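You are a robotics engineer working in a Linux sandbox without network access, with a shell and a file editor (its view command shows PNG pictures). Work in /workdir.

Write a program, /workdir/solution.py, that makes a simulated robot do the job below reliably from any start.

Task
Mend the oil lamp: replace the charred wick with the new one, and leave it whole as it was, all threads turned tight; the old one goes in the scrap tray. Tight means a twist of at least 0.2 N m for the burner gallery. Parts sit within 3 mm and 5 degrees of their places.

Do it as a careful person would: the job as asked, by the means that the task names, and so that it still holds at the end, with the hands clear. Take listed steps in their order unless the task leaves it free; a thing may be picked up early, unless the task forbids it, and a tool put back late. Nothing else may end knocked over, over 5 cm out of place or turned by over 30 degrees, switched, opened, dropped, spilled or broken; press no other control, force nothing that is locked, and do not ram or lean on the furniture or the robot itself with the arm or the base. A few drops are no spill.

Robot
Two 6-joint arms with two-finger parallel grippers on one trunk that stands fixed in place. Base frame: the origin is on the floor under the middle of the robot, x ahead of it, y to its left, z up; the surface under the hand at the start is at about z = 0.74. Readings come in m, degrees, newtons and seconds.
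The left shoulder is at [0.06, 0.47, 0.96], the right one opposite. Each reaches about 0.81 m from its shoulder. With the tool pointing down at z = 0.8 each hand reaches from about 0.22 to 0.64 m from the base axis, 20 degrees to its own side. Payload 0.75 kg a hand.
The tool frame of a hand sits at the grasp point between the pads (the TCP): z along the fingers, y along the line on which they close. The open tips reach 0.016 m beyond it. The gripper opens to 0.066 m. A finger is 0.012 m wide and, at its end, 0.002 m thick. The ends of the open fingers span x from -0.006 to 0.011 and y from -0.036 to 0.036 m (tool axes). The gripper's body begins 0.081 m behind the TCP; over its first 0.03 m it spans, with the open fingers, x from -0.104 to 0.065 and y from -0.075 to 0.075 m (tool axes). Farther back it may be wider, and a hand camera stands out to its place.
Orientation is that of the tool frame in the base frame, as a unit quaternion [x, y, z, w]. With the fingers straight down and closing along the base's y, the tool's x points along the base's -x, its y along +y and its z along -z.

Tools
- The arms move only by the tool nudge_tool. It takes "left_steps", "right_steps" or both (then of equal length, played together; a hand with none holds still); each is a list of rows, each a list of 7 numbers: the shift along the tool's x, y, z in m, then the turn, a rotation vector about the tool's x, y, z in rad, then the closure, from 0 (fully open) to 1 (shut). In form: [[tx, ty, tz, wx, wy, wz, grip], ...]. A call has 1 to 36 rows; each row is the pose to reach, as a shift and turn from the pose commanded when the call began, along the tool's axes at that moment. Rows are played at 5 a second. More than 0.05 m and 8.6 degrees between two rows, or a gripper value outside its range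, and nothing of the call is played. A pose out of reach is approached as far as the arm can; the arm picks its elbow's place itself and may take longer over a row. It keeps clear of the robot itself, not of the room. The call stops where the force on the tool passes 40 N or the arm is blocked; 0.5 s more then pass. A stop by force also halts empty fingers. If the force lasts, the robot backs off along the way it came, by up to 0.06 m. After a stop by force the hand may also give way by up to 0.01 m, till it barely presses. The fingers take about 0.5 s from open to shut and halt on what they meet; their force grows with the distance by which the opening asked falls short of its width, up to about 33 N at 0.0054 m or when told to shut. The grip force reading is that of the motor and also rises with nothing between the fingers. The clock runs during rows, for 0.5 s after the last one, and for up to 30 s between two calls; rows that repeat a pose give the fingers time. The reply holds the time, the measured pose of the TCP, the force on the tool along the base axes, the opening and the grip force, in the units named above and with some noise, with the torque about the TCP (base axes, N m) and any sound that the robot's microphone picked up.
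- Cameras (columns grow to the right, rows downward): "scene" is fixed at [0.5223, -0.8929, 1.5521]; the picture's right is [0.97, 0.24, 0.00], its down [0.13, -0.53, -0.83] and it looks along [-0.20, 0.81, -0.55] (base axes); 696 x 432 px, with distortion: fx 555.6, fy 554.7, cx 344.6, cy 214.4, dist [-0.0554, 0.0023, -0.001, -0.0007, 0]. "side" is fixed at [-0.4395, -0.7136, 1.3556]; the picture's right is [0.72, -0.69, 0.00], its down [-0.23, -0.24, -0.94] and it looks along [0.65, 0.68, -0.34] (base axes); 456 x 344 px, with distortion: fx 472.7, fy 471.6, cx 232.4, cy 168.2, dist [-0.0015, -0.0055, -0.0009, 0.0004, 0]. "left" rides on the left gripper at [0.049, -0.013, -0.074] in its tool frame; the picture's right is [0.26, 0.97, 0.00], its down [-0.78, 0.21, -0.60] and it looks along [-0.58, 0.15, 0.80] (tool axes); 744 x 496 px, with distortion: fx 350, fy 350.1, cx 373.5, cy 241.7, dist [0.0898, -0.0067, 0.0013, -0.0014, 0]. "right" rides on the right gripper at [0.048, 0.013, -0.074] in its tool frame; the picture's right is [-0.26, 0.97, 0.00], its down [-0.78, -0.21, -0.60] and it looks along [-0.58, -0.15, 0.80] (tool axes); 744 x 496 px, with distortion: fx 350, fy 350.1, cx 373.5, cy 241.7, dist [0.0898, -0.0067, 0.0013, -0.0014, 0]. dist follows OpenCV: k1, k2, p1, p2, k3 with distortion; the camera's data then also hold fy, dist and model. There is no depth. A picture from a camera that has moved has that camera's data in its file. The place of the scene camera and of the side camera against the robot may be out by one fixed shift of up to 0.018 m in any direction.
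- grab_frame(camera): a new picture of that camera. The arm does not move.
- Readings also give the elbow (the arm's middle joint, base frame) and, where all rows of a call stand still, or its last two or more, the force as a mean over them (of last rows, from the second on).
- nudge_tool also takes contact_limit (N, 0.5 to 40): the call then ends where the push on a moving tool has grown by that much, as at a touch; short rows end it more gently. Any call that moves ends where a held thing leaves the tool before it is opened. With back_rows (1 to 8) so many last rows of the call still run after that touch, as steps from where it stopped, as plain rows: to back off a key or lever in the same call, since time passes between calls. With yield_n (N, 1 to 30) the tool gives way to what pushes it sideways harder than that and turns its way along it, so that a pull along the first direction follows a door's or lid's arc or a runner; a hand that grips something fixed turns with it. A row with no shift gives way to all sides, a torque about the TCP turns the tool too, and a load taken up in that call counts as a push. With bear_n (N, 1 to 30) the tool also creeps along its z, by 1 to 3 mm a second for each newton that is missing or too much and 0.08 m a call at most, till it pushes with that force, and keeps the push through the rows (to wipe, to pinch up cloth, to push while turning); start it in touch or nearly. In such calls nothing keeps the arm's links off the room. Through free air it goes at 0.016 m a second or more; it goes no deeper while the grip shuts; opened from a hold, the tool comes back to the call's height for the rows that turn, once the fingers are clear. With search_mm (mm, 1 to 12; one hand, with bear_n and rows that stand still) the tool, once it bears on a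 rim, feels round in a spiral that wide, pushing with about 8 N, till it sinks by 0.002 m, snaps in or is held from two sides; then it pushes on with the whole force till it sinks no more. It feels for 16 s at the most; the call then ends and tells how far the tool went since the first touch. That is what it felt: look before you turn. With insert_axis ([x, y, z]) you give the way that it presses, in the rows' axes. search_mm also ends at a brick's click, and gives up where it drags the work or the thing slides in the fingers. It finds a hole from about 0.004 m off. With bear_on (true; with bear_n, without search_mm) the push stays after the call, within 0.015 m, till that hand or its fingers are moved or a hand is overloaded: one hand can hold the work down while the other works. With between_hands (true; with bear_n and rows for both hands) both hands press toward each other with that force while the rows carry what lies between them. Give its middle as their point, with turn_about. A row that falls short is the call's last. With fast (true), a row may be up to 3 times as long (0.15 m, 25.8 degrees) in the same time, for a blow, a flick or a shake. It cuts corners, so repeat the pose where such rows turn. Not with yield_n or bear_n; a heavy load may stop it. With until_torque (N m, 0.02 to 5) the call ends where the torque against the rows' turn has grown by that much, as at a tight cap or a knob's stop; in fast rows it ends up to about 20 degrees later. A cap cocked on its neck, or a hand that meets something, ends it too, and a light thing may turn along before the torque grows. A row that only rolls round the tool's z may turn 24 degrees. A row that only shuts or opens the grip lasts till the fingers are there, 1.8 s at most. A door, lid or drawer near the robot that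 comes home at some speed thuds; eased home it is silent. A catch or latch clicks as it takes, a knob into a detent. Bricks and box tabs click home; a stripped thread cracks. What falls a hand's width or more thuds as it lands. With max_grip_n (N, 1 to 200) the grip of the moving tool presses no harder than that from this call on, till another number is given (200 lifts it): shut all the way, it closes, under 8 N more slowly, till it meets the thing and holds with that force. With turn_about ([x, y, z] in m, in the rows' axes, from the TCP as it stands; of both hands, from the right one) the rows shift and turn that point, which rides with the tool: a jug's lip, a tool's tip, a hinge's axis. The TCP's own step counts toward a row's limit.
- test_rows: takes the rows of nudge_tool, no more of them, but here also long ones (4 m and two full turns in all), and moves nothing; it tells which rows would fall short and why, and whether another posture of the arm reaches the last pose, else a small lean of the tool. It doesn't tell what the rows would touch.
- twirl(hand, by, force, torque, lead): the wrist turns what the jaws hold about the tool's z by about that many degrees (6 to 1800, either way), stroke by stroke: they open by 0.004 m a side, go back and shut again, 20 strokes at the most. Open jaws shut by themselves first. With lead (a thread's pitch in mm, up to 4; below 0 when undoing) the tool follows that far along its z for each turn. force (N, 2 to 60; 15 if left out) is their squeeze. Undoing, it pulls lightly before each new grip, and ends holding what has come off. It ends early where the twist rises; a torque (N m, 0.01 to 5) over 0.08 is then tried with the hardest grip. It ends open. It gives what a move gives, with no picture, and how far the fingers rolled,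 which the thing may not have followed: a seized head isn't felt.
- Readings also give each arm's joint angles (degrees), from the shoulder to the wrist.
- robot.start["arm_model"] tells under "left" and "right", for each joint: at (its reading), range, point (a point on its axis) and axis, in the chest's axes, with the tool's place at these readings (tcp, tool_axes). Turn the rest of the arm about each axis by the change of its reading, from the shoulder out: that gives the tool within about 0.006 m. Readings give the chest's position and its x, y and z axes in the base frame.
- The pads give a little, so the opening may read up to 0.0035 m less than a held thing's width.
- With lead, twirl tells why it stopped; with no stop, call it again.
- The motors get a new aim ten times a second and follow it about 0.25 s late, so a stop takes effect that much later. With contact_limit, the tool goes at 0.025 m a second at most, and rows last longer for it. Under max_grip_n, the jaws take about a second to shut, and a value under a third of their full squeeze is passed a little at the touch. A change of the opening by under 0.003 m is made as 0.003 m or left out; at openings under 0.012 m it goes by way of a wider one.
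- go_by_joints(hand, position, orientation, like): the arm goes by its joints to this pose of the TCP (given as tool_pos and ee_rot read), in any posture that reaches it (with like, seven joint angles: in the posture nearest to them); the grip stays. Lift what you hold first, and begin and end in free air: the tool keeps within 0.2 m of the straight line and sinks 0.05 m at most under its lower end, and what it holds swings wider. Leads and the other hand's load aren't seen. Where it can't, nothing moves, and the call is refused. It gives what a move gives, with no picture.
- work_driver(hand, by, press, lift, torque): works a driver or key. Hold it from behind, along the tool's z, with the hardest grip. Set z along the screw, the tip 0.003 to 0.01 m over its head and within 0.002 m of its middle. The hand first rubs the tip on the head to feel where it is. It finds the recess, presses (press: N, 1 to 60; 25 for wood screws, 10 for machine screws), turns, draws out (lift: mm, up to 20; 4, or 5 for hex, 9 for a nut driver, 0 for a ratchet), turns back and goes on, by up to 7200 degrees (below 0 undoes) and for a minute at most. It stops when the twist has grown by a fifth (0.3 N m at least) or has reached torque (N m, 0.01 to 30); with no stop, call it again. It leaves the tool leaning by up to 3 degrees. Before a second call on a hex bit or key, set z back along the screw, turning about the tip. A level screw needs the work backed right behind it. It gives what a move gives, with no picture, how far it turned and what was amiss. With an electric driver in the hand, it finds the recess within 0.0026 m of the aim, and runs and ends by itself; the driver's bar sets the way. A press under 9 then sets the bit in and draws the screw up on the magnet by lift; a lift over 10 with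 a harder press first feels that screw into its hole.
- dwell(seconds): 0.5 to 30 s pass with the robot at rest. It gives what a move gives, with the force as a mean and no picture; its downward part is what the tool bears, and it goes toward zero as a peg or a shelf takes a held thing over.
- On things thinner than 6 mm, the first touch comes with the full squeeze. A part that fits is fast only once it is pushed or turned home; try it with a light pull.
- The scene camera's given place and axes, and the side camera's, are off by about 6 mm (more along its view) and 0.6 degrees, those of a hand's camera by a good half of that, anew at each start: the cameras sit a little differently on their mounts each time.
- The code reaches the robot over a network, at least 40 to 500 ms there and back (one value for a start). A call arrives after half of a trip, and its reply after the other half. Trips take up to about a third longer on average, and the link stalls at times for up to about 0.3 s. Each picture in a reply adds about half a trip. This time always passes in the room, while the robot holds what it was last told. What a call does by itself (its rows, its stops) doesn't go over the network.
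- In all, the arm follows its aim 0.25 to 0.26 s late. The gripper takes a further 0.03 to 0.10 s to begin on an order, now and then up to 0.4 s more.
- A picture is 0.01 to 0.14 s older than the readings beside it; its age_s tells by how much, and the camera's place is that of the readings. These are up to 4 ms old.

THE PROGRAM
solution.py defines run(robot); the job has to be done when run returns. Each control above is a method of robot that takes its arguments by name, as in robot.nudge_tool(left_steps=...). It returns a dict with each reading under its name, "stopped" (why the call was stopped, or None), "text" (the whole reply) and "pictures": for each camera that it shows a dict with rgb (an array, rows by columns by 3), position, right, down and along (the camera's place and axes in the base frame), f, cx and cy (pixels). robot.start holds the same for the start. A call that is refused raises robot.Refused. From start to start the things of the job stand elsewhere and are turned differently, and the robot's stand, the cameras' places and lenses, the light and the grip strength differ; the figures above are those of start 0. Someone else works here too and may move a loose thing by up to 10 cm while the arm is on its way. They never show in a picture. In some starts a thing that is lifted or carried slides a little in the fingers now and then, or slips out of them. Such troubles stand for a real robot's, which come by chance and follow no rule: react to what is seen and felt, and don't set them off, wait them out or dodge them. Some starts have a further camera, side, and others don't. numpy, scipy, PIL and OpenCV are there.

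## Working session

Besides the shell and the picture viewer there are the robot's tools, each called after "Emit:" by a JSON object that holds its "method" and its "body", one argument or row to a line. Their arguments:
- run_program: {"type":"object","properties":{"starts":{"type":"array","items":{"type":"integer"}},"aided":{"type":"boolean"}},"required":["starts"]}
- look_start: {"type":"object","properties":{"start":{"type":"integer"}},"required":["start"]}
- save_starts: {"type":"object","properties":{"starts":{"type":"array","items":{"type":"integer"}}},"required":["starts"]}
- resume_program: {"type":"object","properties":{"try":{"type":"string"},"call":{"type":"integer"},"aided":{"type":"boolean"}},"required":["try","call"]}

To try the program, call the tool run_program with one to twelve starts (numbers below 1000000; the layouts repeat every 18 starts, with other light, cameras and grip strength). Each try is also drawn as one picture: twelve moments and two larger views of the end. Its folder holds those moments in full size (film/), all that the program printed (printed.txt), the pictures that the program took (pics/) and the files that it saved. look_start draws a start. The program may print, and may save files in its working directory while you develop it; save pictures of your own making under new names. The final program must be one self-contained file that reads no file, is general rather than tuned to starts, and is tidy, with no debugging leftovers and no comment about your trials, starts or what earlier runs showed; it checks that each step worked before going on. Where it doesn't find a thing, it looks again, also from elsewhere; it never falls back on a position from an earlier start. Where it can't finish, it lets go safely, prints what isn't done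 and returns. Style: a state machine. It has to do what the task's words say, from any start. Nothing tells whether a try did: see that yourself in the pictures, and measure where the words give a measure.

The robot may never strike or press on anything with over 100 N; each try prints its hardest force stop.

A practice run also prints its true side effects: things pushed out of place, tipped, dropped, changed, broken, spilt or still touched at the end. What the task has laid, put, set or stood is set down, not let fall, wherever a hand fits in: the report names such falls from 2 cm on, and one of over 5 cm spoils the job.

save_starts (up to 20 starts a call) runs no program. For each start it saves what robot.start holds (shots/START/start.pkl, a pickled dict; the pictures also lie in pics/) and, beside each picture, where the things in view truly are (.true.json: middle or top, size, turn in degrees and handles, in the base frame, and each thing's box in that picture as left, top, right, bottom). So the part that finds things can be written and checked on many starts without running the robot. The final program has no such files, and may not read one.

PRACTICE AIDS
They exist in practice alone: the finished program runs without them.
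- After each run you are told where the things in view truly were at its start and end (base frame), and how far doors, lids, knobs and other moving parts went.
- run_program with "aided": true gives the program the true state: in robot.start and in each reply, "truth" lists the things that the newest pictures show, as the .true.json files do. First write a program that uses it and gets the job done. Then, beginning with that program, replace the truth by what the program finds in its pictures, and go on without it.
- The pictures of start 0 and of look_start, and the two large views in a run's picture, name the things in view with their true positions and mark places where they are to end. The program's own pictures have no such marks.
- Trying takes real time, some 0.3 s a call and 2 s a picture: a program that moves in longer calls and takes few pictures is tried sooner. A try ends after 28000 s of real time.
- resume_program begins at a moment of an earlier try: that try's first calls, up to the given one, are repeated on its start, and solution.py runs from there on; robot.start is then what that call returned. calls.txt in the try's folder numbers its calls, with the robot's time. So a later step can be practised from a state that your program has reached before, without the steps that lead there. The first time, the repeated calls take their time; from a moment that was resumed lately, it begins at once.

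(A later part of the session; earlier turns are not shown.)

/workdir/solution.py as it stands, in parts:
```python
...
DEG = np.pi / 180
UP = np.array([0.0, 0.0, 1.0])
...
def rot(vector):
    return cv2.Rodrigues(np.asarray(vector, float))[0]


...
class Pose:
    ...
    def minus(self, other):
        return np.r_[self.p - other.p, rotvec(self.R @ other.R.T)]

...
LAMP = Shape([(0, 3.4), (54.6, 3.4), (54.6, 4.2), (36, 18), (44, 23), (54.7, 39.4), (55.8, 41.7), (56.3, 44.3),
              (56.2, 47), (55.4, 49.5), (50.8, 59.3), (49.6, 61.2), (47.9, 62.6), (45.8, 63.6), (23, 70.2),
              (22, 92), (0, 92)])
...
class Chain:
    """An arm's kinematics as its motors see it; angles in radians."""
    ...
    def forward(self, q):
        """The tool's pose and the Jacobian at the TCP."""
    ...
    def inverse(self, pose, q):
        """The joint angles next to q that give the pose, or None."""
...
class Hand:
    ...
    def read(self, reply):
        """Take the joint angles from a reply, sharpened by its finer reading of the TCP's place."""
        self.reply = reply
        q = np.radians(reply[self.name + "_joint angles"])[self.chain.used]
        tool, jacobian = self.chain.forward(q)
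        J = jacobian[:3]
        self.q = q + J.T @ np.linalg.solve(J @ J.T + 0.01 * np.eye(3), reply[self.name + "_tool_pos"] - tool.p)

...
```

View /workdir/runs/006_start0/film.png

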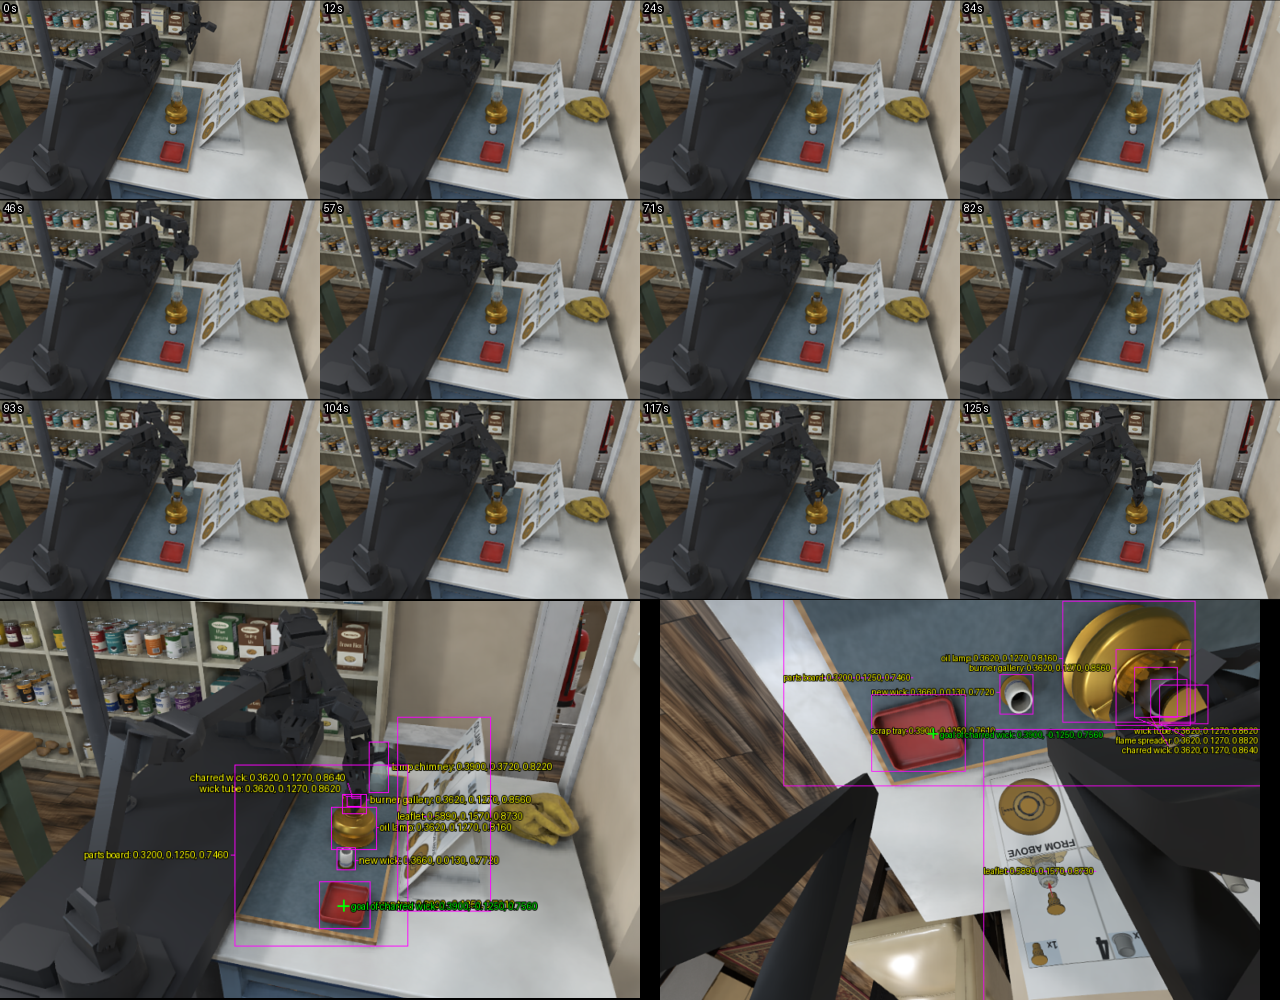

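```bash
cd /workdir
cat > /tmp/a.py <<'E'
import pickle,numpy as np,sys
sys.path.insert(0,'/workdir')
np.set_printoptions(precision=2,suppress=True,linewidth=190)
src=open('/workdir/solution.py').read().split('# ---- dev only')[0]; exec(src)
S,log=pickle.load(open('runs/006_start0/log.pkl','rb'))
start=pickle.load(open('shots/0/start.pkl','rb'))
ch=Chain(start,'left'); cmd=ch.tool; qc=ch.rest.copy()
for n,(k,kw,r) in enumerate(log,1):
    if k!='nudge_tool': continue
    row=np.array(kw['left_steps'][-1]); cmd=cmd@Pose(row[:3],rot(row[3:6])); qc=ch.inverse(cmd,qc)
    q=np.radians(r['left_joint angles'])[ch.used]; T,J=ch.forward(q); W=np.r_[r['left_ft_force'],r['left_ft_torque']]
    if n>36: print(n,len(kw['left_steps']),'lead',(qc-q)/DEG,'tau',-J.T@W,'W',W, 'z %.4f'%r['left_tool_pos'][2], 'q',q/DEG if n%10==0 else '')
print(log[84][2]['text'])
E
python3 /tmp/a.py; tail -5 runs/006_start0/calls.txt | cut -c1-300; ls runs/006_start0/pics
```

```text
37 9 lead [-0.18  0.46  0.61  0.44 -0.46 -0.39] tau [ 0.01  0.85  0.66  0.    0.01 -0.02] W [ 0.4  -0.5   2.1   0.09  0.06  0.02] z 0.9717 q 
38 3 lead [ 0.02 -1.29  0.45  0.54 -0.23 -0.34] tau [-0.32  0.61  1.41 -0.15  0.77  0.02] W [ 2.2  -3.5   1.5   0.02  0.03 -0.02] z 0.9699 q 
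39 3 lead [ 0.03 -1.29  0.37  0.44  0.09 -0.09] tau [-0.33  0.13  1.22 -0.14  0.93 -0.05] W [ 2.3  -3.9   0.3   0.   -0.06  0.05] z 0.9695 q 
40 3 lead [-0.3  -1.29 -0.1   0.42 -0.58 -0.16] tau [-0.53 -0.76 -1.17 -0.24 -0.61  0.03] W [-2.5   1.2  -1.5   0.05  0.1  -0.03] z 0.9712 q [48.4 21.7 77.1  0.7 82.9 -1.7]
41 3 lead [-0.3  -1.29  0.27  0.64 -0.08 -0.61] tau [0.12 0.34 1.59 0.04 1.   0.01] W [ 3.9  -4.    1.1   0.08  0.08 -0.01] z 0.9695 q 
42 3 lead [-0.18 -1.19 -0.59  0.54  0.23 -0.21] tau [ 0.03 -1.16 -0.79  0.02  0.06 -0.01] W [-0.2   0.3  -2.8  -0.08 -0.08  0.01] z 0.9713 q 
44 6 lead [-0.18 -1.19 -0.29  0.54 -0.07 -0.11] tau [ 0.02  0.17  0.54 -0.03  0.25 -0.  ] W [ 1.3  -1.4   0.7   0.07  0.11  0.  ] z 0.9730 q 
46 3 lead [-0.22 -1.3  -0.77  0.33  0.35  0.18] tau [-0.09 -0.8  -0.99 -0.04 -0.31  0.  ] W [-1.5   1.4  -2.   -0.07 -0.05  0.  ] z 0.9740 q 
48 4 lead [-0.05 -1.43 -0.36  0.4  -0.   -0.11] tau [-0.06 -1.11 -0.87 -0.08 -0.04  0.  ] W [-0.6   0.5  -2.7  -0.12 -0.02  0.  ] z 0.9834 q 
50 9 lead [-0.34 -1.81 -0.58  0.53  0.19 -0.27] tau [ 0.17 -1.43 -1.13  0.07 -0.08  0.02] W [-0.4   1.1  -3.5  -0.1  -0.05 -0.02] z 1.0239 q [48.5 21.5 67.4  0.8 93.2 -1.9]
52 23 lead [-0.07  0.74  0.4  -0.12 -0.17 -0.07] tau [-0.21  0.48  0.81 -0.14  0.19  0.01] W [ 1.4  -1.    1.4  -0.01  0.13 -0.01] z 0.8829 q 
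53 3 lead [ 0.11  0.61  0.41 -0.24  0.    0.06] tau [-0.06  0.29  0.38 -0.03  0.11  0.01] W [ 0.5  -0.3   0.7  -0.01  0.   -0.01] z 0.8819 q 
54 3 lead [-0.07 -0.48  0.31 -0.24 -0.13  0.26] tau [-0.05 -0.23  0.03 -0.06  0.25 -0.04] W [ 0.4  -0.4  -1.2  -0.03 -0.14  0.04] z 0.8817 q 
55 3 lead [-0.12 -0.92 -0.31 -0.24  0.04  0.16] tau [-0.05 -0.8  -0.3  -0.03  0.08 -0.  ] W [ 0.9  -0.4  -2.2   0.02  0.12  0.  ] z 0.8817 q 
56 3 lead [ 0.08 -0.82 -0.47 -0.24  0.39  0.06] tau [ 0.29 -0.81 -0.16  0.14  0.29  0.02] W [ 1.5   0.5  -2.7  -0.04 -0.01 -0.02] z 0.8820 q 
57 3 lead [ 0.08 -0.82 -0.51 -0.14  0.39  0.04] tau [ 0.02 -1.33 -1.01  0.    0.   -0.01] W [-0.2   0.1  -3.9  -0.02 -0.03  0.01] z 0.8822 q 
59 6 lead [ 0.    0.79  0.27 -0.37  0.02  0.29] tau [ 0.13  0.68  0.77  0.02  0.1  -0.02] W [1.1  0.   2.   0.02 0.1  0.02] z 0.8693 q 
61 3 lead [-0.1   0.79  0.17 -0.37  0.12  0.29] tau [ 0.16  0.19  0.2   0.03 -0.05 -0.02] W [0.4  0.3  0.8  0.01 0.11 0.02] z 0.8691 q 
62 6 lead [ 0.17 -1.13 -0.63 -0.37  0.19  0.19] tau [ 0.13 -0.89 -0.59  0.1   0.2   0.  ] W [ 0.3   0.3  -3.   -0.02 -0.14  0.  ] z 0.9303 q 
64 14 lead [ 0.1   0.63 -0.68  0.21  0.45 -0.13] tau [ 0.16 -0.32 -1.49  0.07 -0.89  0.01] W [-3.    4.   -0.5  -0.09 -0.05 -0.01] z 0.9209 q 
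65 3 lead [ 0.12  0.53 -0.54  0.38  0.4  -0.43] tau [ 0.14 -0.45 -1.18  0.04 -0.6  -0.02] W [-2.1   2.8  -0.9  -0.08 -0.05  0.02] z 0.9205 q 
66 3 lead [-0.07 -1.14  0.49  0.64 -0.05 -0.52] tau [0.61 0.39 1.44 0.26 1.   0.03] W [ 3.9  -2.3   0.2  -0.11 -0.08 -0.03] z 0.9205 q 
67 3 lead [-0.2  -1.14  0.29  0.64 -0.05 -0.52] tau [-0.08  0.28  1.48 -0.03  0.9  -0.  ] W [ 3.2  -3.9   0.4   0.09  0.06  0.  ] z 0.9198 q 
68 3 lead [-0.2  -1.14 -0.36  0.44 -0.16 -0.42] tau [ 0.17 -1.28 -1.18  0.09 -0.2  -0.02] W [-0.8   1.4  -2.9  -0.06 -0.08  0.02] z 0.9215 q 
69 3 lead [-0.2  -1.14  0.49  0.28 -0.06 -0.42] tau [-0.18  0.68  1.92 -0.12  1.05 -0.  ] W [ 3.5  -4.6   1.2   0.05  0.08  0.  ] z 0.9212 q 
71 8 lead [-0.23  0.6   0.4   0.51 -0.15 -0.24] tau [-0.09  0.83  0.64 -0.04  0.04  0.01] W [ 0.3  -0.6   1.9   0.05  0.06 -0.01] z 0.8854 q 
72 3 lead [-0.23 -1.08 -0.12  0.51 -0.22 -0.41] tau [-0.08 -0.71 -0.51 -0.08 -0.13  0.01] W [-0.2   0.   -1.3   0.04  0.12 -0.01] z 0.8878 q 
73 3 lead [-0.13 -1.08  0.55  0.41 -0.12 -0.04] tau [-0.25  0.55  1.79 -0.12  1.04 -0.01] W [ 3.1  -4.4   0.4   0.02  0.01  0.01] z 0.8866 q 
74 3 lead [-0.11 -1.08  0.33  0.25 -0.03  0.02] tau [ 0.01  0.21  1.6  -0.01  0.99  0.02] W [ 3.7  -4.1  -0.2   0.07  0.09 -0.02] z 0.8856 q 
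75 3 lead [-0.06 -1.08 -0.39  0.55 -0.06 -0.05] tau [-0.01 -0.42 -0.64 -0.01 -0.28  0.03] W [-0.9   1.1  -0.7  -0.03  0.03 -0.03] z 0.8871 q 
76 3 lead [-0.02 -0.98  0.43  0.41 -0.02 -0.13] tau [ 0.01  0.3   1.58  0.02  0.92 -0.02] W [ 3.5  -4.    0.1   0.13  0.06  0.02] z 0.8862 q 
78 8 lead [-0.13  0.45  0.6   0.3  -0.24 -0.02] tau [0.3  0.88 0.82 0.14 0.13 0.03] W [ 1.4  -0.5   1.9   0.09  0.08 -0.03] z 0.8566 q 
80 6 lead [-0.13  0.35  0.6   0.4  -0.34  0.08] tau [-0.36  1.32  0.67  0.13  0.03  0.09] W [-0.8   0.    2.7   0.04 -0.27 -0.09] z 0.8561 q [48.3 28.3 89.6  0.8 63.7 -2.1]
82 3 lead [-0.27 -1.28  0.63  0.51 -0.41  1.16] tau [-0.66 -0.72  0.15 -0.04  0.39  0.33] W [ 0.8  -2.   -2.   -0.03  0.07 -0.33] z 0.8561 q 
83 3 lead [-0.27 -1.18  0.53  0.52 -0.21  1.15] tau [-0.62 -0.76  0.28 -0.06  0.61  0.34] W [ 1.1  -2.2  -2.5  -0.18  0.01 -0.34] z 0.8561 q 
84 3 lead [-0.27 -1.18  0.3   0.52 -0.21  1.15] tau [-0.22 -0.91  0.42  0.17  0.62  0.29] W [ 2.4  -2.5  -2.6   0.07  0.05 -0.29] z 0.8561 q 
85 3 lead [-0.17 -1.18 -0.05  0.52 -0.21 -0.15] tau [-0.24 -4.98 -3.35  0.04 -0.25  0.09] W [ -1.5    1.2  -10.7   -0.03  -0.08  -0.09] z 0.8562 q 
86 3 lead [-0.17 -1.18 -0.63  0.62 -0.01 -0.25] tau [-0.04 -4.93 -3.2   0.1  -0.39  0.01] W [ -0.7    0.7  -10.1    0.24   0.08  -0.01] z 0.8561 q 
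88 3 lead [-0.03 -1.11 -0.51  0.53  0.18  0.33] tau [ 0.27 -4.77 -2.78  0.27 -0.04  0.05] W [  0.5    0.5  -10.3    0.13  -0.04  -0.05] z 0.8562 q 
89 3 lead [ 0.2  -1.11  0.56  0.63  0.12  0.82] tau [0.55 0.13 1.58 0.32 1.17 0.23] W [ 4.7  -2.7  -1.2  -0.17 -0.02 -0.23] z 0.8560 q 
90 4 lead [-0.   -1.11  0.46  0.63 -0.39  0.82] tau [ 0.05  0.22  0.89 -0.09  0.64  0.16] W [ 2.   -1.6  -0.4  -0.28  0.11 -0.15] z 0.8560 q [48.4 28.2 89.8  0.6 63.6 21.3]
91 4 lead [-0.13 -1.11 -0.4   0.44 -0.39  0.02] tau [ 0.07 -5.34 -3.91  0.12 -0.58  0.04] W [ -1.8    2.4  -11.     0.05   0.    -0.04] z 0.8562 q 
93 5 lead [-0.08 -1.16  0.64  0.54 -0.32  0.31] tau [-0.27  0.4   1.56 -0.05  0.91  0.14] W [ 3.   -3.8  -0.1   0.    0.08 -0.14] z 0.8562 q 
94 5 lead [ 0.09 -1.06  0.55  0.65 -0.24 -0.19] tau [ 0.02  0.06  1.5  -0.04  0.95  0.03] W [ 3.7  -4.   -0.8   0.06  0.15 -0.03] z 0.8563 q 
time: 113.9
left_tool_pos: [0.3602, 0.1292, 0.8562]
left_ee_rot: [0.356, 0.934, 0.002, -0.013]
left_ft_force: [-1.5, 1.2, -10.7]
left_mean force: [-1.91, 1.43, -9.04]
left_ft_torque: [-0.03, -0.08, -0.09]
left_finger_gap: 0.0555
left_finger_force: 32.8
left_joint angles: [48.3, 28.2, 0.0, 89.7, 0.7, 63.5, 6.3]
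left_elbow: [0.189, 0.3248, 1.1961]
right_tool_pos: [0.2846, -0.0521, 1.0562]
right_ee_rot: [-0.001, 1.0, -0.006, -0.002]
right_ft_force: [0.5, 0.4, 0.0]
right_mean force: [0.26, 0.27, 0.43]
right_ft_torque: [0.01, 0.0, 0.0]
right_finger_gap: 0.066
right_finger_force: 0.1
right_joint angles: [61.8, 25.1, 0.0, 55.4, -0.1, 100.2, 61.7]
right_elbow: [0.1457, -0.31, 1.2071]
left joints allow a turn about the tool's z of: [180.0, -160.0]
chest position: [0.0001, 0.0001, 0.96]
chest axes: [[1.0, 0.0, -0.0001], [0.0, 1.0, 0.0], [0.0001, 0.0, 1.0]]
91 121.0 s nudge_tool
92 121.2 s grab_frame
93 123.0 s nudge_tool
94 124.7 s nudge_tool
95 124.8 s grab_frame
000_left.json
000_left.png
000_right.json
000_right.png
000_scene.json
000_scene.png
000_side.json
000_side.png
002_left.json
002_left.png
003_left.json
003_left.png
011_left.json
011_left.png
019_left.json
019_left.png
027_left.json
027_left.png
035_left.json
035_left.png
044_left.json
044_left.png
053_left.json
053_left.png
055_left.json
055_left.png
057_left.json
057_left.png
060_left.json
060_left.png
062_left.json
062_left.png
071_left.json
071_left.png
073_left.json
073_left.png
077_left.json
077_left.png
086_left.json
086_left.png
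094_left.json
094_left.png
097_left.json
097_left.png
099_left.json
099_left.png
106_left.json
106_left.png
112_left.json
112_left.png
116_left.json
116_left.png
```

```bash
cd /workdir && cat > /tmp/a.py <<'E'
import pickle,numpy as np,sys,re
sys.path.insert(0,'/workdir')
np.set_printoptions(precision=2,suppress=True,linewidth=220,sign=' ',floatmode='fixed')
src=open('/workdir/solution.py').read().split('# ---- dev only')[0]; exec(src)
S,log=pickle.load(open('runs/006_start0/log.pkl','rb'))
start=pickle.load(open('shots/0/start.pkl','rb'))
ch=Chain(start,'left'); cmd=ch.tool; qc=ch.rest.copy(); q0=qc.copy(); qc0=qc.copy()
for n,(k,kw,r) in enumerate(log,1):
    if k!='nudge_tool': continue
    row=np.array(kw['left_steps'][-1]); cmd=cmd@Pose(row[:3],rot(row[3:6])); qc=ch.inverse(cmd,qc)
    q=np.radians(r['left_joint angles'])[ch.used]; T,J=ch.forward(q); W=np.r_[r['left_ft_force'],r['left_ft_torque']]
    e=cmd.minus(Pose(r['left_tool_pos'],Rotation.from_quat(r['left_ee_rot']).as_matrix()))
    az=q[0]; A=rot(UP*np.arctan2(*(T.p-ch.shoulder)[1::-1])).T
    i=[1,2,4]
    print('%2d %2d'%(n,len(kw['left_steps'])),'dcmd',(qc-qc0)[i]/DEG,'dq',(q-q0)[i]/DEG,'lead',(qc-q)[i]/DEG,'cart r,t,z',A@e[:3]*1e3,'F',A@np.array(r.get('left_mean force',W[:3])),'T',A@W[3:])
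    q0,qc0=q,qc
E
python3 /tmp/a.py
```

```text
 1 14 dcmd [-15.51  14.31   0.30] dq [-14.71  14.14  -0.09] lead [-0.80  0.17  0.39] cart r,t,z [-3.18 -1.09  2.99] F [ 4.25  0.47  1.87] T [-0.01 -0.08  0.05]
 4  8 dcmd [  8.04  12.55 -18.48] dq [  6.40  12.40 -18.10] lead [ 0.84  0.31  0.01] cart r,t,z [-1.61 -1.31 -6.08] F [ 0.75  0.08  1.79] T [-0.01  0.11  0.02]
 5  3 dcmd [-1.70  0.04  0.42] dq [ 0.00  0.10  0.20] lead [-0.86  0.25  0.23] cart r,t,z [-2.48 -0.54  3.80] F [ 3.90 -0.42  0.35] T [-0.00 -0.07 -0.03]
 6  3 dcmd [-0.04 -0.46  0.03] dq [ 0.00  0.00  0.00] lead [-0.89 -0.21  0.27] cart r,t,z [-0.01 -0.53  6.07] F [ 1.94 -0.04 -1.57] T [-0.00 -0.08  0.03]
 7  3 dcmd [ 0.00 -0.28  0.00] dq [ 0.00  0.00  0.10] lead [-0.89 -0.49  0.17] cart r,t,z [ 1.54 -0.24  7.17] F [ 0.73 -0.05 -2.06] T [ 0.06  0.01 -0.02]
 8  3 dcmd [-0.00  0.00 -0.32] dq [-0.10 -0.10  0.00] lead [-0.79 -0.39 -0.15] cart r,t,z [ 2.31 -0.79  6.37] F [ 0.81  0.16 -1.90] T [ 0.00  0.11  0.01]
10 10 dcmd [  4.08  20.73 -31.30] dq [  2.30  20.20 -31.40] lead [ 0.99  0.14 -0.05] cart r,t,z [-2.43 -1.70 -5.69] F [ 0.47  0.02  1.91] T [-0.01  0.11  0.06]
11  3 dcmd [ 0.07 -0.75  0.04] dq [ 0.10  0.00  0.00] lead [ 0.96 -0.61 -0.01] cart r,t,z [ 2.55 -2.38 -1.83] F [-3.05  0.43  0.21] T [-0.00 -0.04  0.00]
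12  3 dcmd [-1.56  0.00  0.23] dq [ 0.00 -0.10  0.10] lead [-0.61 -0.51  0.12] cart r,t,z [ 3.80 -1.84  5.10] F [-0.04  0.50 -2.02] T [-0.00  0.13  0.03]
13  3 dcmd [ 1.16 -0.00 -0.27] dq [ 0.00 -0.10 -0.10] lead [ 0.55 -0.41 -0.05] cart r,t,z [ 1.87 -0.44 -0.97] F [-2.18  0.06 -0.12] T [-0.03 -0.07  0.01]
14  3 dcmd [-0.33  0.54  0.15] dq [ 0.00  0.00  0.00] lead [ 0.22  0.13  0.10] cart r,t,z [-1.51 -0.12 -1.68] F [ 1.31 -0.55  0.35] T [ 0.01  0.05  0.00]
15  3 dcmd [ 0.10  0.12  0.03] dq [ 0.00  0.10  0.00] lead [ 0.33  0.14  0.13] cart r,t,z [-2.37 -1.47 -2.47] F [ 0.80  0.08  0.71] T [-0.01 -0.01 -0.07]
17  9 dcmd [  2.74 -29.71  36.28] dq [  2.20 -28.70  36.10] lead [ 0.87 -0.87  0.31] cart r,t,z [ 3.58 -0.11 -0.61] F [-4.47  0.06 -1.48] T [ 0.02 -0.12 -0.03]
18  3 dcmd [-1.75 -0.26  0.03] dq [ 0.00 -0.30  0.10] lead [-0.88 -0.83  0.25] cart r,t,z [ 2.69  0.53  9.51] F [-0.66 -0.22 -2.69] T [-0.02 -0.09 -0.03]
19  3 dcmd [ 0.00 -0.08 -0.34] dq [ 0.00 -0.40  0.00] lead [-0.88 -0.51 -0.10] cart r,t,z [ 2.34  0.38  7.81] F [-0.49 -0.10 -1.98] T [-0.04  0.12 -0.04]
20  3 dcmd [-0.00  0.94 -0.00] dq [-0.10  0.20  0.00] lead [-0.78  0.23 -0.10] cart r,t,z [-1.10 -1.03  3.93] F [ 3.90 -0.26  0.76] T [-0.00  0.08  0.03]
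21  3 dcmd [-0.00  0.04  0.00] dq [ 0.00  0.10  0.00] lead [-0.78  0.17 -0.10] cart r,t,z [-0.99 -1.63  3.95] F [ 4.49  0.32  1.06] T [ 0.02  0.11  0.01]
23  7 dcmd [  3.20 -14.47  12.27] dq [  1.40 -13.30  11.80] lead [ 1.02 -1.01  0.37] cart r,t,z [ 3.77  0.85 -1.04] F [-4.25 -0.07 -2.39] T [-0.05 -0.07  0.00]
24  3 dcmd [ 0.06 -0.12  0.07] dq [ 0.30 -0.30  0.10] lead [ 0.78 -0.83  0.34] cart r,t,z [ 2.81  1.62 -0.94] F [-4.62 -0.05 -2.52] T [-0.00 -0.08  0.00]
25  3 dcmd [-1.76  1.08 -0.00] dq [-0.10  0.20  0.20] lead [-0.88  0.06  0.14] cart r,t,z [-2.10 -0.28  5.58] F [ 4.13  0.19  1.15] T [-0.03  0.03 -0.02]
26  3 dcmd [ 0.00 -1.00 -0.40] dq [ 0.00 -0.20 -0.10] lead [-0.88 -0.75 -0.16] cart r,t,z [ 1.72 -0.54  9.75] F [-0.39  0.26 -1.87] T [ 0.04  0.10  0.01]
27  3 dcmd [ 0.00  0.82 -0.06] dq [ 0.00  0.00 -0.10] lead [-0.88  0.07 -0.12] cart r,t,z [-1.41  1.10  5.12] F [ 2.91 -0.18  0.19] T [ 0.00 -0.03  0.02]
28  3 dcmd [-0.00  0.18  0.01] dq [ 0.00  0.10  0.00] lead [-0.88  0.16 -0.11] cart r,t,z [-1.93  1.48  4.16] F [ 4.01  0.27  1.54] T [-0.01  0.11 -0.02]
30  8 dcmd [ 22.44 -24.49   3.31] dq [ 20.70 -23.20   2.50] lead [ 0.87 -1.14  0.70] cart r,t,z [ 2.37  0.63 -0.86] F [-6.22 -0.39 -2.21] T [-0.02 -0.09  0.03]
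31  3 dcmd [-1.77 -0.19  0.21] dq [ 0.00 -0.70  0.70] lead [-0.90 -0.62  0.21] cart r,t,z [-0.08 -0.53 10.45] F [-1.79  0.02 -1.76] T [ 0.05 -0.08  0.01]
32  3 dcmd [ 0.00  1.20 -0.66] dq [ 0.00  0.00 -0.10] lead [-0.90  0.58 -0.35] cart r,t,z [-1.92  0.77  4.00] F [ 3.80 -0.22  1.92] T [ 0.07  0.08  0.02]
33  3 dcmd [ 0.00 -0.00  0.00] dq [ 0.00  0.40 -0.40] lead [-0.90  0.18  0.05] cart r,t,z [-1.63 -0.55  6.18] F [ 5.06  0.29  2.15] T [-0.00  0.12 -0.03]
34  3 dcmd [ 0.00 -0.32  0.48] dq [ 0.00  0.00  0.30] lead [-0.90 -0.15  0.23] cart r,t,z [-1.30  1.36  7.79] F [-0.13  0.14 -1.13] T [ 0.05 -0.12  0.03]
35  3 dcmd [-0.00 -0.13 -0.41] dq [-0.10 -0.10  0.10] lead [-0.80 -0.18 -0.28] cart r,t,z [ 0.64  0.44  8.08] F [-2.88 -0.42 -1.85] T [-0.01  0.08  0.03]
37  9 dcmd [ 2.36  9.59 -9.78] dq [ 1.10  8.80 -9.60] lead [ 0.46  0.61 -0.46] cart r,t,z [-0.67 -0.21 -6.27] F [ 1.05 -0.03  2.03] T [ 0.01  0.11  0.02]
38  3 dcmd [-1.75  0.24 -0.27] dq [ 0.00  0.40 -0.50] lead [-1.29  0.45 -0.23] cart r,t,z [-1.39 -2.40  8.27] F [ 5.35  0.43  0.88] T [-0.01  0.03 -0.02]
39  3 dcmd [ 0.00  0.02  0.62] dq [ 0.00  0.10  0.30] lead [-1.29  0.37  0.09] cart r,t,z [-2.32 -1.79  8.61] F [ 4.49  0.74 -0.11] T [ 0.05 -0.04  0.05]
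40  3 dcmd [-0.00 -0.76 -0.58] dq [ 0.00 -0.30  0.10] lead [-1.29 -0.10 -0.58] cart r,t,z [  1.78   1.14  10.83] F [-1.48 -0.46 -1.94] T [-0.04  0.10 -0.03]
41  3 dcmd [ 0.00  0.76  0.00] dq [ 0.00  0.40 -0.50] lead [-1.29  0.27 -0.08] cart r,t,z [-1.47  0.10  8.58] F [ 5.56  0.12  1.33] T [-0.01  0.11 -0.01]
42  3 dcmd [-0.00 -1.16  0.62] dq [-0.10 -0.30  0.30] lead [-1.19 -0.59  0.23] cart r,t,z [ 1.10 -0.32 12.78] F [-0.91  0.19 -2.14] T [ 0.01 -0.11  0.01]
44  6 dcmd [ 0.00  0.00  0.00] dq [ 0.00 -0.30  0.30] lead [-1.19 -0.29 -0.07] cart r,t,z [ 0.95 -0.05 11.08] F [-0.12 -0.07 -0.56] T [-0.04  0.13  0.00]
46  3 dcmd [-0.11 -0.58  0.62] dq [ 0.00 -0.10  0.20] lead [-1.30 -0.77  0.35] cart r,t,z [  1.38   0.37  13.98] F [-1.22 -0.24 -1.51] T [-0.01 -0.09  0.00]
48  4 dcmd [-0.23 -1.40  1.64] dq [-0.10 -1.80  2.00] lead [-1.43 -0.36 -0.00] cart r,t,z [ 0.86 -0.76 13.69] F [-1.89  0.10 -3.06] T [-0.06 -0.10  0.00]
50  9 dcmd [-0.37 -7.81  8.19] dq [ 0.00 -7.60  8.00] lead [-1.81 -0.58  0.19] cart r,t,z [-1.15  1.20 17.04] F [-0.57 -0.13 -3.49] T [-0.03 -0.11 -0.02]
52 23 dcmd [-11.36  49.78 -36.46] dq [-13.90  48.80 -36.10] lead [ 0.74  0.40 -0.17] cart r,t,z [-3.15  0.88 -6.09] F [ 0.69  0.19  1.20] T [-0.05  0.12 -0.01]
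53  3 dcmd [ 0.07  0.01  0.07] dq [ 0.20  0.00 -0.10] lead [ 0.61  0.41  0.00] cart r,t,z [-3.57  0.14 -5.54] F [-0.15  0.27  0.70] T [-0.01 -0.00 -0.01]
54  3 dcmd [-1.08  0.00  0.27] dq [ 0.00  0.10  0.40] lead [-0.48  0.31 -0.13] cart r,t,z [-1.22  1.18  1.14] F [ 0.98  0.04 -1.28] T [ 0.01 -0.14  0.04]
55  3 dcmd [-0.45 -0.73 -0.33] dq [ 0.00 -0.10 -0.50] lead [-0.92 -0.31  0.04] cart r,t,z [ 3.23  1.52  6.98] F [ 0.59  0.11 -2.27] T [-0.01  0.12  0.00]
56  3 dcmd [ 0.00 -0.15  0.35] dq [-0.10  0.00  0.00] lead [-0.82 -0.47  0.39] cart r,t,z [ 2.75 -0.20  7.36] F [ 0.11  0.23 -2.88] T [-0.04 -0.02 -0.02]
57  3 dcmd [-0.00 -0.04  0.00] dq [ 0.00  0.00  0.00] lead [-0.82 -0.51  0.39] cart r,t,z [ 2.60  0.19  7.36] F [ 0.04 -0.06 -3.11] T [-0.01 -0.03  0.01]
59  6 dcmd [ 3.01  1.88 -2.67] dq [ 1.40  1.10 -2.30] lead [ 0.79  0.27  0.02] cart r,t,z [-3.00  1.37 -5.98] F [ 0.86 -0.50  0.99] T [-0.01  0.10  0.02]
61  3 dcmd [ 0.00  0.00  0.00] dq [ 0.00  0.10 -0.10] lead [ 0.79  0.17  0.12] cart r,t,z [-3.13  1.43 -5.78] F [ 0.40 -0.10  0.81] T [-0.02  0.11  0.02]
62  6 dcmd [-7.72 -6.59 12.07] dq [-5.80 -5.80 12.00] lead [-1.13 -0.63  0.19] cart r,t,z [ 3.25  0.36  9.66] F [ 0.26  0.00 -2.89] T [ 0.02 -0.14  0.00]
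64 14 dcmd [ 21.76 -27.15   6.97] dq [ 20.00 -27.10   6.70] lead [ 0.63 -0.68  0.45] cart r,t,z [ 1.48 -2.00 -1.89] F [-6.19  0.09 -0.76] T [-0.02 -0.10 -0.01]
65  3 dcmd [ 0.00 -0.06  0.15] dq [ 0.10 -0.20  0.20] lead [ 0.53 -0.54  0.40] cart r,t,z [ 0.95 -1.99 -1.23] F [-4.81  0.13 -0.83] T [-0.02 -0.09  0.02]
66  3 dcmd [-1.67  1.03  0.05] dq [ 0.00  0.00  0.50] lead [-1.14  0.49 -0.05] cart r,t,z [-1.63 -1.06  6.96] F [ 2.19  0.40  0.01] T [-0.01 -0.14 -0.03]
67  3 dcmd [ 0.00 -0.00 -0.40] dq [ 0.00  0.20 -0.40] lead [-1.14  0.29 -0.05] cart r,t,z [-0.78 -0.18  7.65] F [ 5.21 -0.01  0.70] T [ 0.01  0.11  0.00]
68  3 dcmd [-0.00 -0.95 -0.00] dq [ 0.00 -0.30  0.10] lead [-1.14 -0.36 -0.16] cart r,t,z [  2.66   0.49  10.73] F [-1.95 -0.33 -1.97] T [ 0.02 -0.10  0.02]
69  3 dcmd [-0.00  0.95 -0.00] dq [ 0.00  0.10 -0.10] lead [-1.14  0.49 -0.06] cart r,t,z [-1.66  1.04  6.23] F [ 4.77 -0.19  0.62] T [-0.03  0.09  0.00]
71  8 dcmd [ 4.04  3.31 -5.59] dq [ 2.30  3.40 -5.50] lead [ 0.60  0.40 -0.15] cart r,t,z [-2.42  0.11 -6.28] F [ 1.26 -0.10  1.61] T [-0.01  0.08 -0.01]
72  3 dcmd [-1.68 -1.02 -0.07] dq [ 0.00 -0.50  0.00] lead [-1.08 -0.12 -0.22] cart r,t,z [ 2.91  0.15  9.54] F [-0.88 -0.32 -1.35] T [-0.06  0.11 -0.01]
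73  3 dcmd [ 0.00  0.98  0.00] dq [ 0.00  0.30 -0.10] lead [-1.08  0.55 -0.12] cart r,t,z [-1.11  0.26  5.99] F [ 4.61  0.10  0.17] T [ 0.01  0.02  0.01]
74  3 dcmd [-0.00  0.07 -0.00] dq [ 0.00  0.30 -0.10] lead [-1.08  0.33 -0.03] cart r,t,z [-0.78  0.52  6.63] F [ 4.62  0.14  0.37] T [-0.02  0.11 -0.02]
75  3 dcmd [-0.00 -1.11  0.47] dq [ 0.00 -0.40  0.50] lead [-1.08 -0.39 -0.06] cart r,t,z [ 3.65 -0.82 10.51] F [-1.67  0.17 -1.83] T [-0.04 -0.00 -0.03]
76  3 dcmd [ 0.00  1.11 -0.47] dq [-0.10  0.30 -0.50] lead [-0.98  0.43 -0.02] cart r,t,z [-1.14 -0.66  6.05] F [ 4.17 -0.17  0.10] T [ 0.04  0.14  0.02]
78  8 dcmd [ 4.03  2.07 -4.41] dq [ 2.60  1.90 -4.20] lead [ 0.45  0.60 -0.24] cart r,t,z [-3.77  0.24 -6.13] F [ 0.86 -0.21  1.50] T [-0.00  0.12 -0.03]
80  6 dcmd [ 0.00  0.00  0.00] dq [ 0.10  0.00  0.10] lead [ 0.35  0.60 -0.34] cart r,t,z [-3.49  0.26 -5.63] F [-0.89 -0.72  2.84] T [ 0.23 -0.15 -0.09]
82  3 dcmd [-1.63  0.04 -0.07] dq [ 0.00  0.00  0.00] lead [-1.28  0.63 -0.41] cart r,t,z [-0.37  0.70  7.09] F [ 2.80 -0.42 -0.46] T [-0.07  0.02 -0.33]
83  3 dcmd [-0.00  0.00 -0.00] dq [-0.10  0.10 -0.20] lead [-1.18  0.53 -0.21] cart r,t,z [-0.37  0.70  7.09] F [ 1.94 -0.49  0.28] T [-0.13 -0.13 -0.34]
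84  3 dcmd [-0.00 -0.23 -0.00] dq [ 0.00  0.00  0.00] lead [-1.18  0.30 -0.21] cart r,t,z [ 1.06  0.65  8.16] F [ 2.70 -0.28 -1.17] T [ 0.01  0.09 -0.29]
85  3 dcmd [-0.00 -0.36 -0.00] dq [ 0.00  0.00  0.00] lead [-1.18 -0.05 -0.21] cart r,t,z [ 3.45  0.26  9.72] F [-2.34 -0.49 -9.04] T [ 0.04 -0.08 -0.09]
86  3 dcmd [-0.00 -0.58 -0.00] dq [ 0.00  0.00 -0.20] lead [-1.18 -0.63 -0.01] cart r,t,z [ 5.82 -0.70 12.56] F [ -2.06   0.04 -10.29] T [ 0.10  0.23 -0.01]
88  3 dcmd [ 0.08  0.02  0.19] dq [ 0.00 -0.10  0.00] lead [-1.11 -0.51  0.18] cart r,t,z [ 4.51 -1.32 11.73] F [-0.58  0.25 -9.73] T [ 0.12  0.07 -0.05]
89  3 dcmd [-0.00  1.17  0.23] dq [ 0.00  0.10  0.30] lead [-1.11  0.56  0.12] cart r,t,z [-1.82 -3.52  6.50] F [ 4.43  1.39 -2.74] T [-0.10 -0.14 -0.23]
90  4 dcmd [-0.00  0.00 -0.51] dq [ 0.00  0.10  0.00] lead [-1.11  0.46 -0.39] cart r,t,z [ 0.35 -1.84  6.48] F [ 0.62  0.73 -0.19] T [-0.27 -0.14 -0.15]
91  4 dcmd [-0.00 -0.96 -0.00] dq [ 0.00 -0.10  0.00] lead [-1.11 -0.40 -0.39] cart r,t,z [ 5.42 -0.31 10.78] F [-3.22  0.26 -9.39] T [ 0.03  0.04 -0.04]
93  5 dcmd [-0.04  1.04 -0.03] dq [ 0.00  0.00 -0.10] lead [-1.16  0.64 -0.32] cart r,t,z [-0.47 -0.48  6.26] F [ 4.80 -0.23  0.40] T [-0.06  0.05 -0.14]
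94  5 dcmd [-0.00  0.01 -0.01] dq [-0.10  0.10 -0.10] lead [-1.06  0.55 -0.24] cart r,t,z [-0.63 -2.49  6.16] F [ 5.45  0.97  0.84] T [-0.07  0.14 -0.03]
```

```bash
cd /workdir && cat > solution.py <<'E'
import numpy as np
np.set_printoptions(precision=2,suppress=True,linewidth=200,sign=' ',floatmode='fixed')
def run(robot):
    z=0
    def step(dz,n=3):
        nonlocal z; z+=dz
        r=robot.nudge_tool(left_steps=[[0,0,dz*1e-3,0,0,0,1.0]]*n)
        print('%5.1f'%z,np.array(r['left_tool_pos'])*1e3,'F',np.array(r['left_mean force']),'T',np.array(r['left_ft_torque']),np.array(r['left_joint angles']),r['stopped'])
        return r
    for i in range(14):
        r=step(2)
        if r['left_mean force'][2]>25: break
    while z>-24:
        r=step(-2)
        if r['left_mean force'][2]<-14: break
    for i in range(3): step(0,10)
    for i in range(8): step(2)
    print(robot.grab_frame(camera='left')['truth'])
E
```

```text
(no output)
```

Emit:
{"method": "resume_program", "body": {
  "try": "006_start0",
  "call": 80,
  "aided": true
}}

```text
start 0: the program ran to its end; ended at 178 s after 52 calls; force stops 0; side effects: lamp gallery is still touched; picture: runs/007_start0/film.png
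truly, at the start (base frame, m): new wick middle [0.366, 0.013, 0.772], turned 107.0 degrees; wick tube middle [0.36, 0.125, 0.862], turned -90.0 degrees; flame spreader middle [0.36, 0.125, 0.882], turned -90.0 degrees; lamp chimney middle [0.36, 0.125, 0.926], turned -90.0 degrees; burner gallery middle [0.36, 0.125, 0.856], turned -90.0 degrees; charred wick middle [0.36, 0.125, 0.864], turned -90.0 degrees; lamp scrap top [0.39, -0.125, 0.756], turned -90.0 degrees; oil lamp middle [0.36, 0.125, 0.816], turned -90.0 degrees; scrap tray middle [0.39, -0.125, 0.761], turned -90.0 degrees; leaflet middle [0.589, 0.157, 0.873], turned -89.0 degrees; parts board middle [0.32, 0.125, 0.746], turned -90.0 degrees
truly, at the end (base frame, m): new wick middle [0.366, 0.013, 0.772], turned 107.0 degrees; wick tube middle [0.357, 0.13, 0.866], turned -86.0 degrees; flame spreader middle [0.357, 0.13, 0.885], turned -86.0 degrees; lamp chimney middle [0.39, 0.372, 0.822], turned -90.0 degrees; burner gallery middle [0.357, 0.13, 0.859], turned -85.0 degrees; charred wick middle [0.357, 0.13, 0.867], turned -86.0 degrees; lamp scrap top [0.39, -0.125, 0.756], turned -90.0 degrees; oil lamp middle [0.358, 0.13, 0.819], turned -86.0 degrees; parts board middle [0.32, 0.125, 0.746], turned -90.0 degrees; leaflet middle [0.589, 0.157, 0.873], turned -89.0 degrees; scrap tray middle [0.39, -0.125, 0.761], turned -90.0 degrees
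0 [ 356.00  135.70  855.40] F [-0.18  0.14 -6.10] T [ 0.05  0.12  0.01] [48.20 29.00  0.00 88.60  0.80 67.30 -1.70] None
-20.0 [ 356.80  134.80  855.30] F [ 1.50 -1.63 -5.32] T [ 0.06  0.10  0.01] [48.20 29.00  0.00 88.60  0.80 66.90 -1.70] None
-18.0 [ 356.90  134.60  855.20] F [ 0.96 -0.81 -5.11] T [ 0.07  0.05  0.03] [48.20 29.00  0.00 88.60  0.80 66.80 -1.70] None
-16.0 [ 357.60  133.80  854.80] F [ 2.12 -2.12 -5.06] T [ 0.04  0.09  0.02] [48.20 29.00  0.00 88.70  0.80 66.40 -1.70] None
-14.0 [ 357.80  133.40  854.10] F [ 1.78 -1.85 -4.63] T [ 0.11  0.09  0.02] [48.20 29.00  0.00 88.80  0.80 66.00 -1.70] None
-12.0 [ 358.10  133.10  853.70] F [ 1.46 -1.77 -4.19] T [ 0.11  0.11  0.01] [48.20 29.00  0.00 88.90  0.80 65.80 -1.70] None
-10.0 [ 357.60  133.70  851.70] F [ 1.65 -1.56 -3.78] T [ 0.10  0.07 -0.04] [48.20 29.00  0.00 89.30  0.80 65.30 -1.70] None
 -8.0 [ 357.80  133.60  851.20] F [ 0.70 -0.25 -3.93] T [ 0.03  0.09  0.02] [48.20 29.10  0.00 89.30  0.80 65.10 -1.70] None
[{'name': 'new wick', 'centre': [0.366, 0.013, 0.772], 'size': [0.04, 0.04, 0.04], 'yaw': 107.0, 'tilt': 0, 'foot_top_z': [0.752, 0.792]}, {'name': 'wick tube', 'centre': [0.357, 0.13, 0.866], 'size': [0.042, 0.042, 0.031], 'yaw': -86.0, 'tilt': 0, 'foot_top_z': [0.85, 0.881]}, {'name': 'flame spreader', 'centre': [0.357, 0.13, 0.885], 'size': [0.032, 0.032, 0.032], 'yaw': -86.0, 'tilt': 0, 'foot_top_z': [0.869, 0.902]}, {'name': 'lamp chimney', 'centre': [0.39, 0.372, 0.822], 'size': [0.058, 0.058, 0.14], 'yaw': -90.0, 'tilt': 0, 'foot_top_z': [0.752, 0.892]}, {'name': 'burner gallery', 'centre': [0.357, 0.13, 0.859], 'size': [0.058, 0.058, 0.033], 'yaw': -85.0, 'tilt': 0, 'foot_top_z': [0.842, 0.876]}, {'name': 'charred wick', 'centre': [0.357, 0.13, 0.867], 'size': [0.04, 0.04, 0.04], 'yaw':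 -86.0, 'tilt': 0, 'foot_top_z': [0.847, 0.887]}, {'name': 'lamp scrap', 'top': [0.39, -0.125, 0.756], 'size': [0.104, 0.084], 'yaw': -90.0}, {'name': 'oil lamp', 'centre': [0.358, 0.13, 0.819], 'size': [0.113, 0.113, 0.128], 'yaw': -86.0, 'tilt': 0, 'foot_top_z': [0.755, 0.884]}, {'name': 'parts board', 'centre': [0.32, 0.125, 0.746], 'size': [0.66, 0.3, 0.012], 'yaw': -90.0, 'tilt': 0, 'foot_top_z': [0.74, 0.752]}, {'name': 'leaflet', 'centre': [0.589, 0.157, 0.873], 'size': [0.42, 0.193, 0.265], 'yaw': -89.0, 'tilt': 0, 'foot_top_z': [0.74, 1.005]}, {'name': 'scrap tray', 'centre': [0.39, -0.125, 0.761], 'size': [0.11, 0.09, 0.018], 'yaw': -90.0, 'tilt': 0, 'foot_top_z': [0.752, 0.77]}]
```

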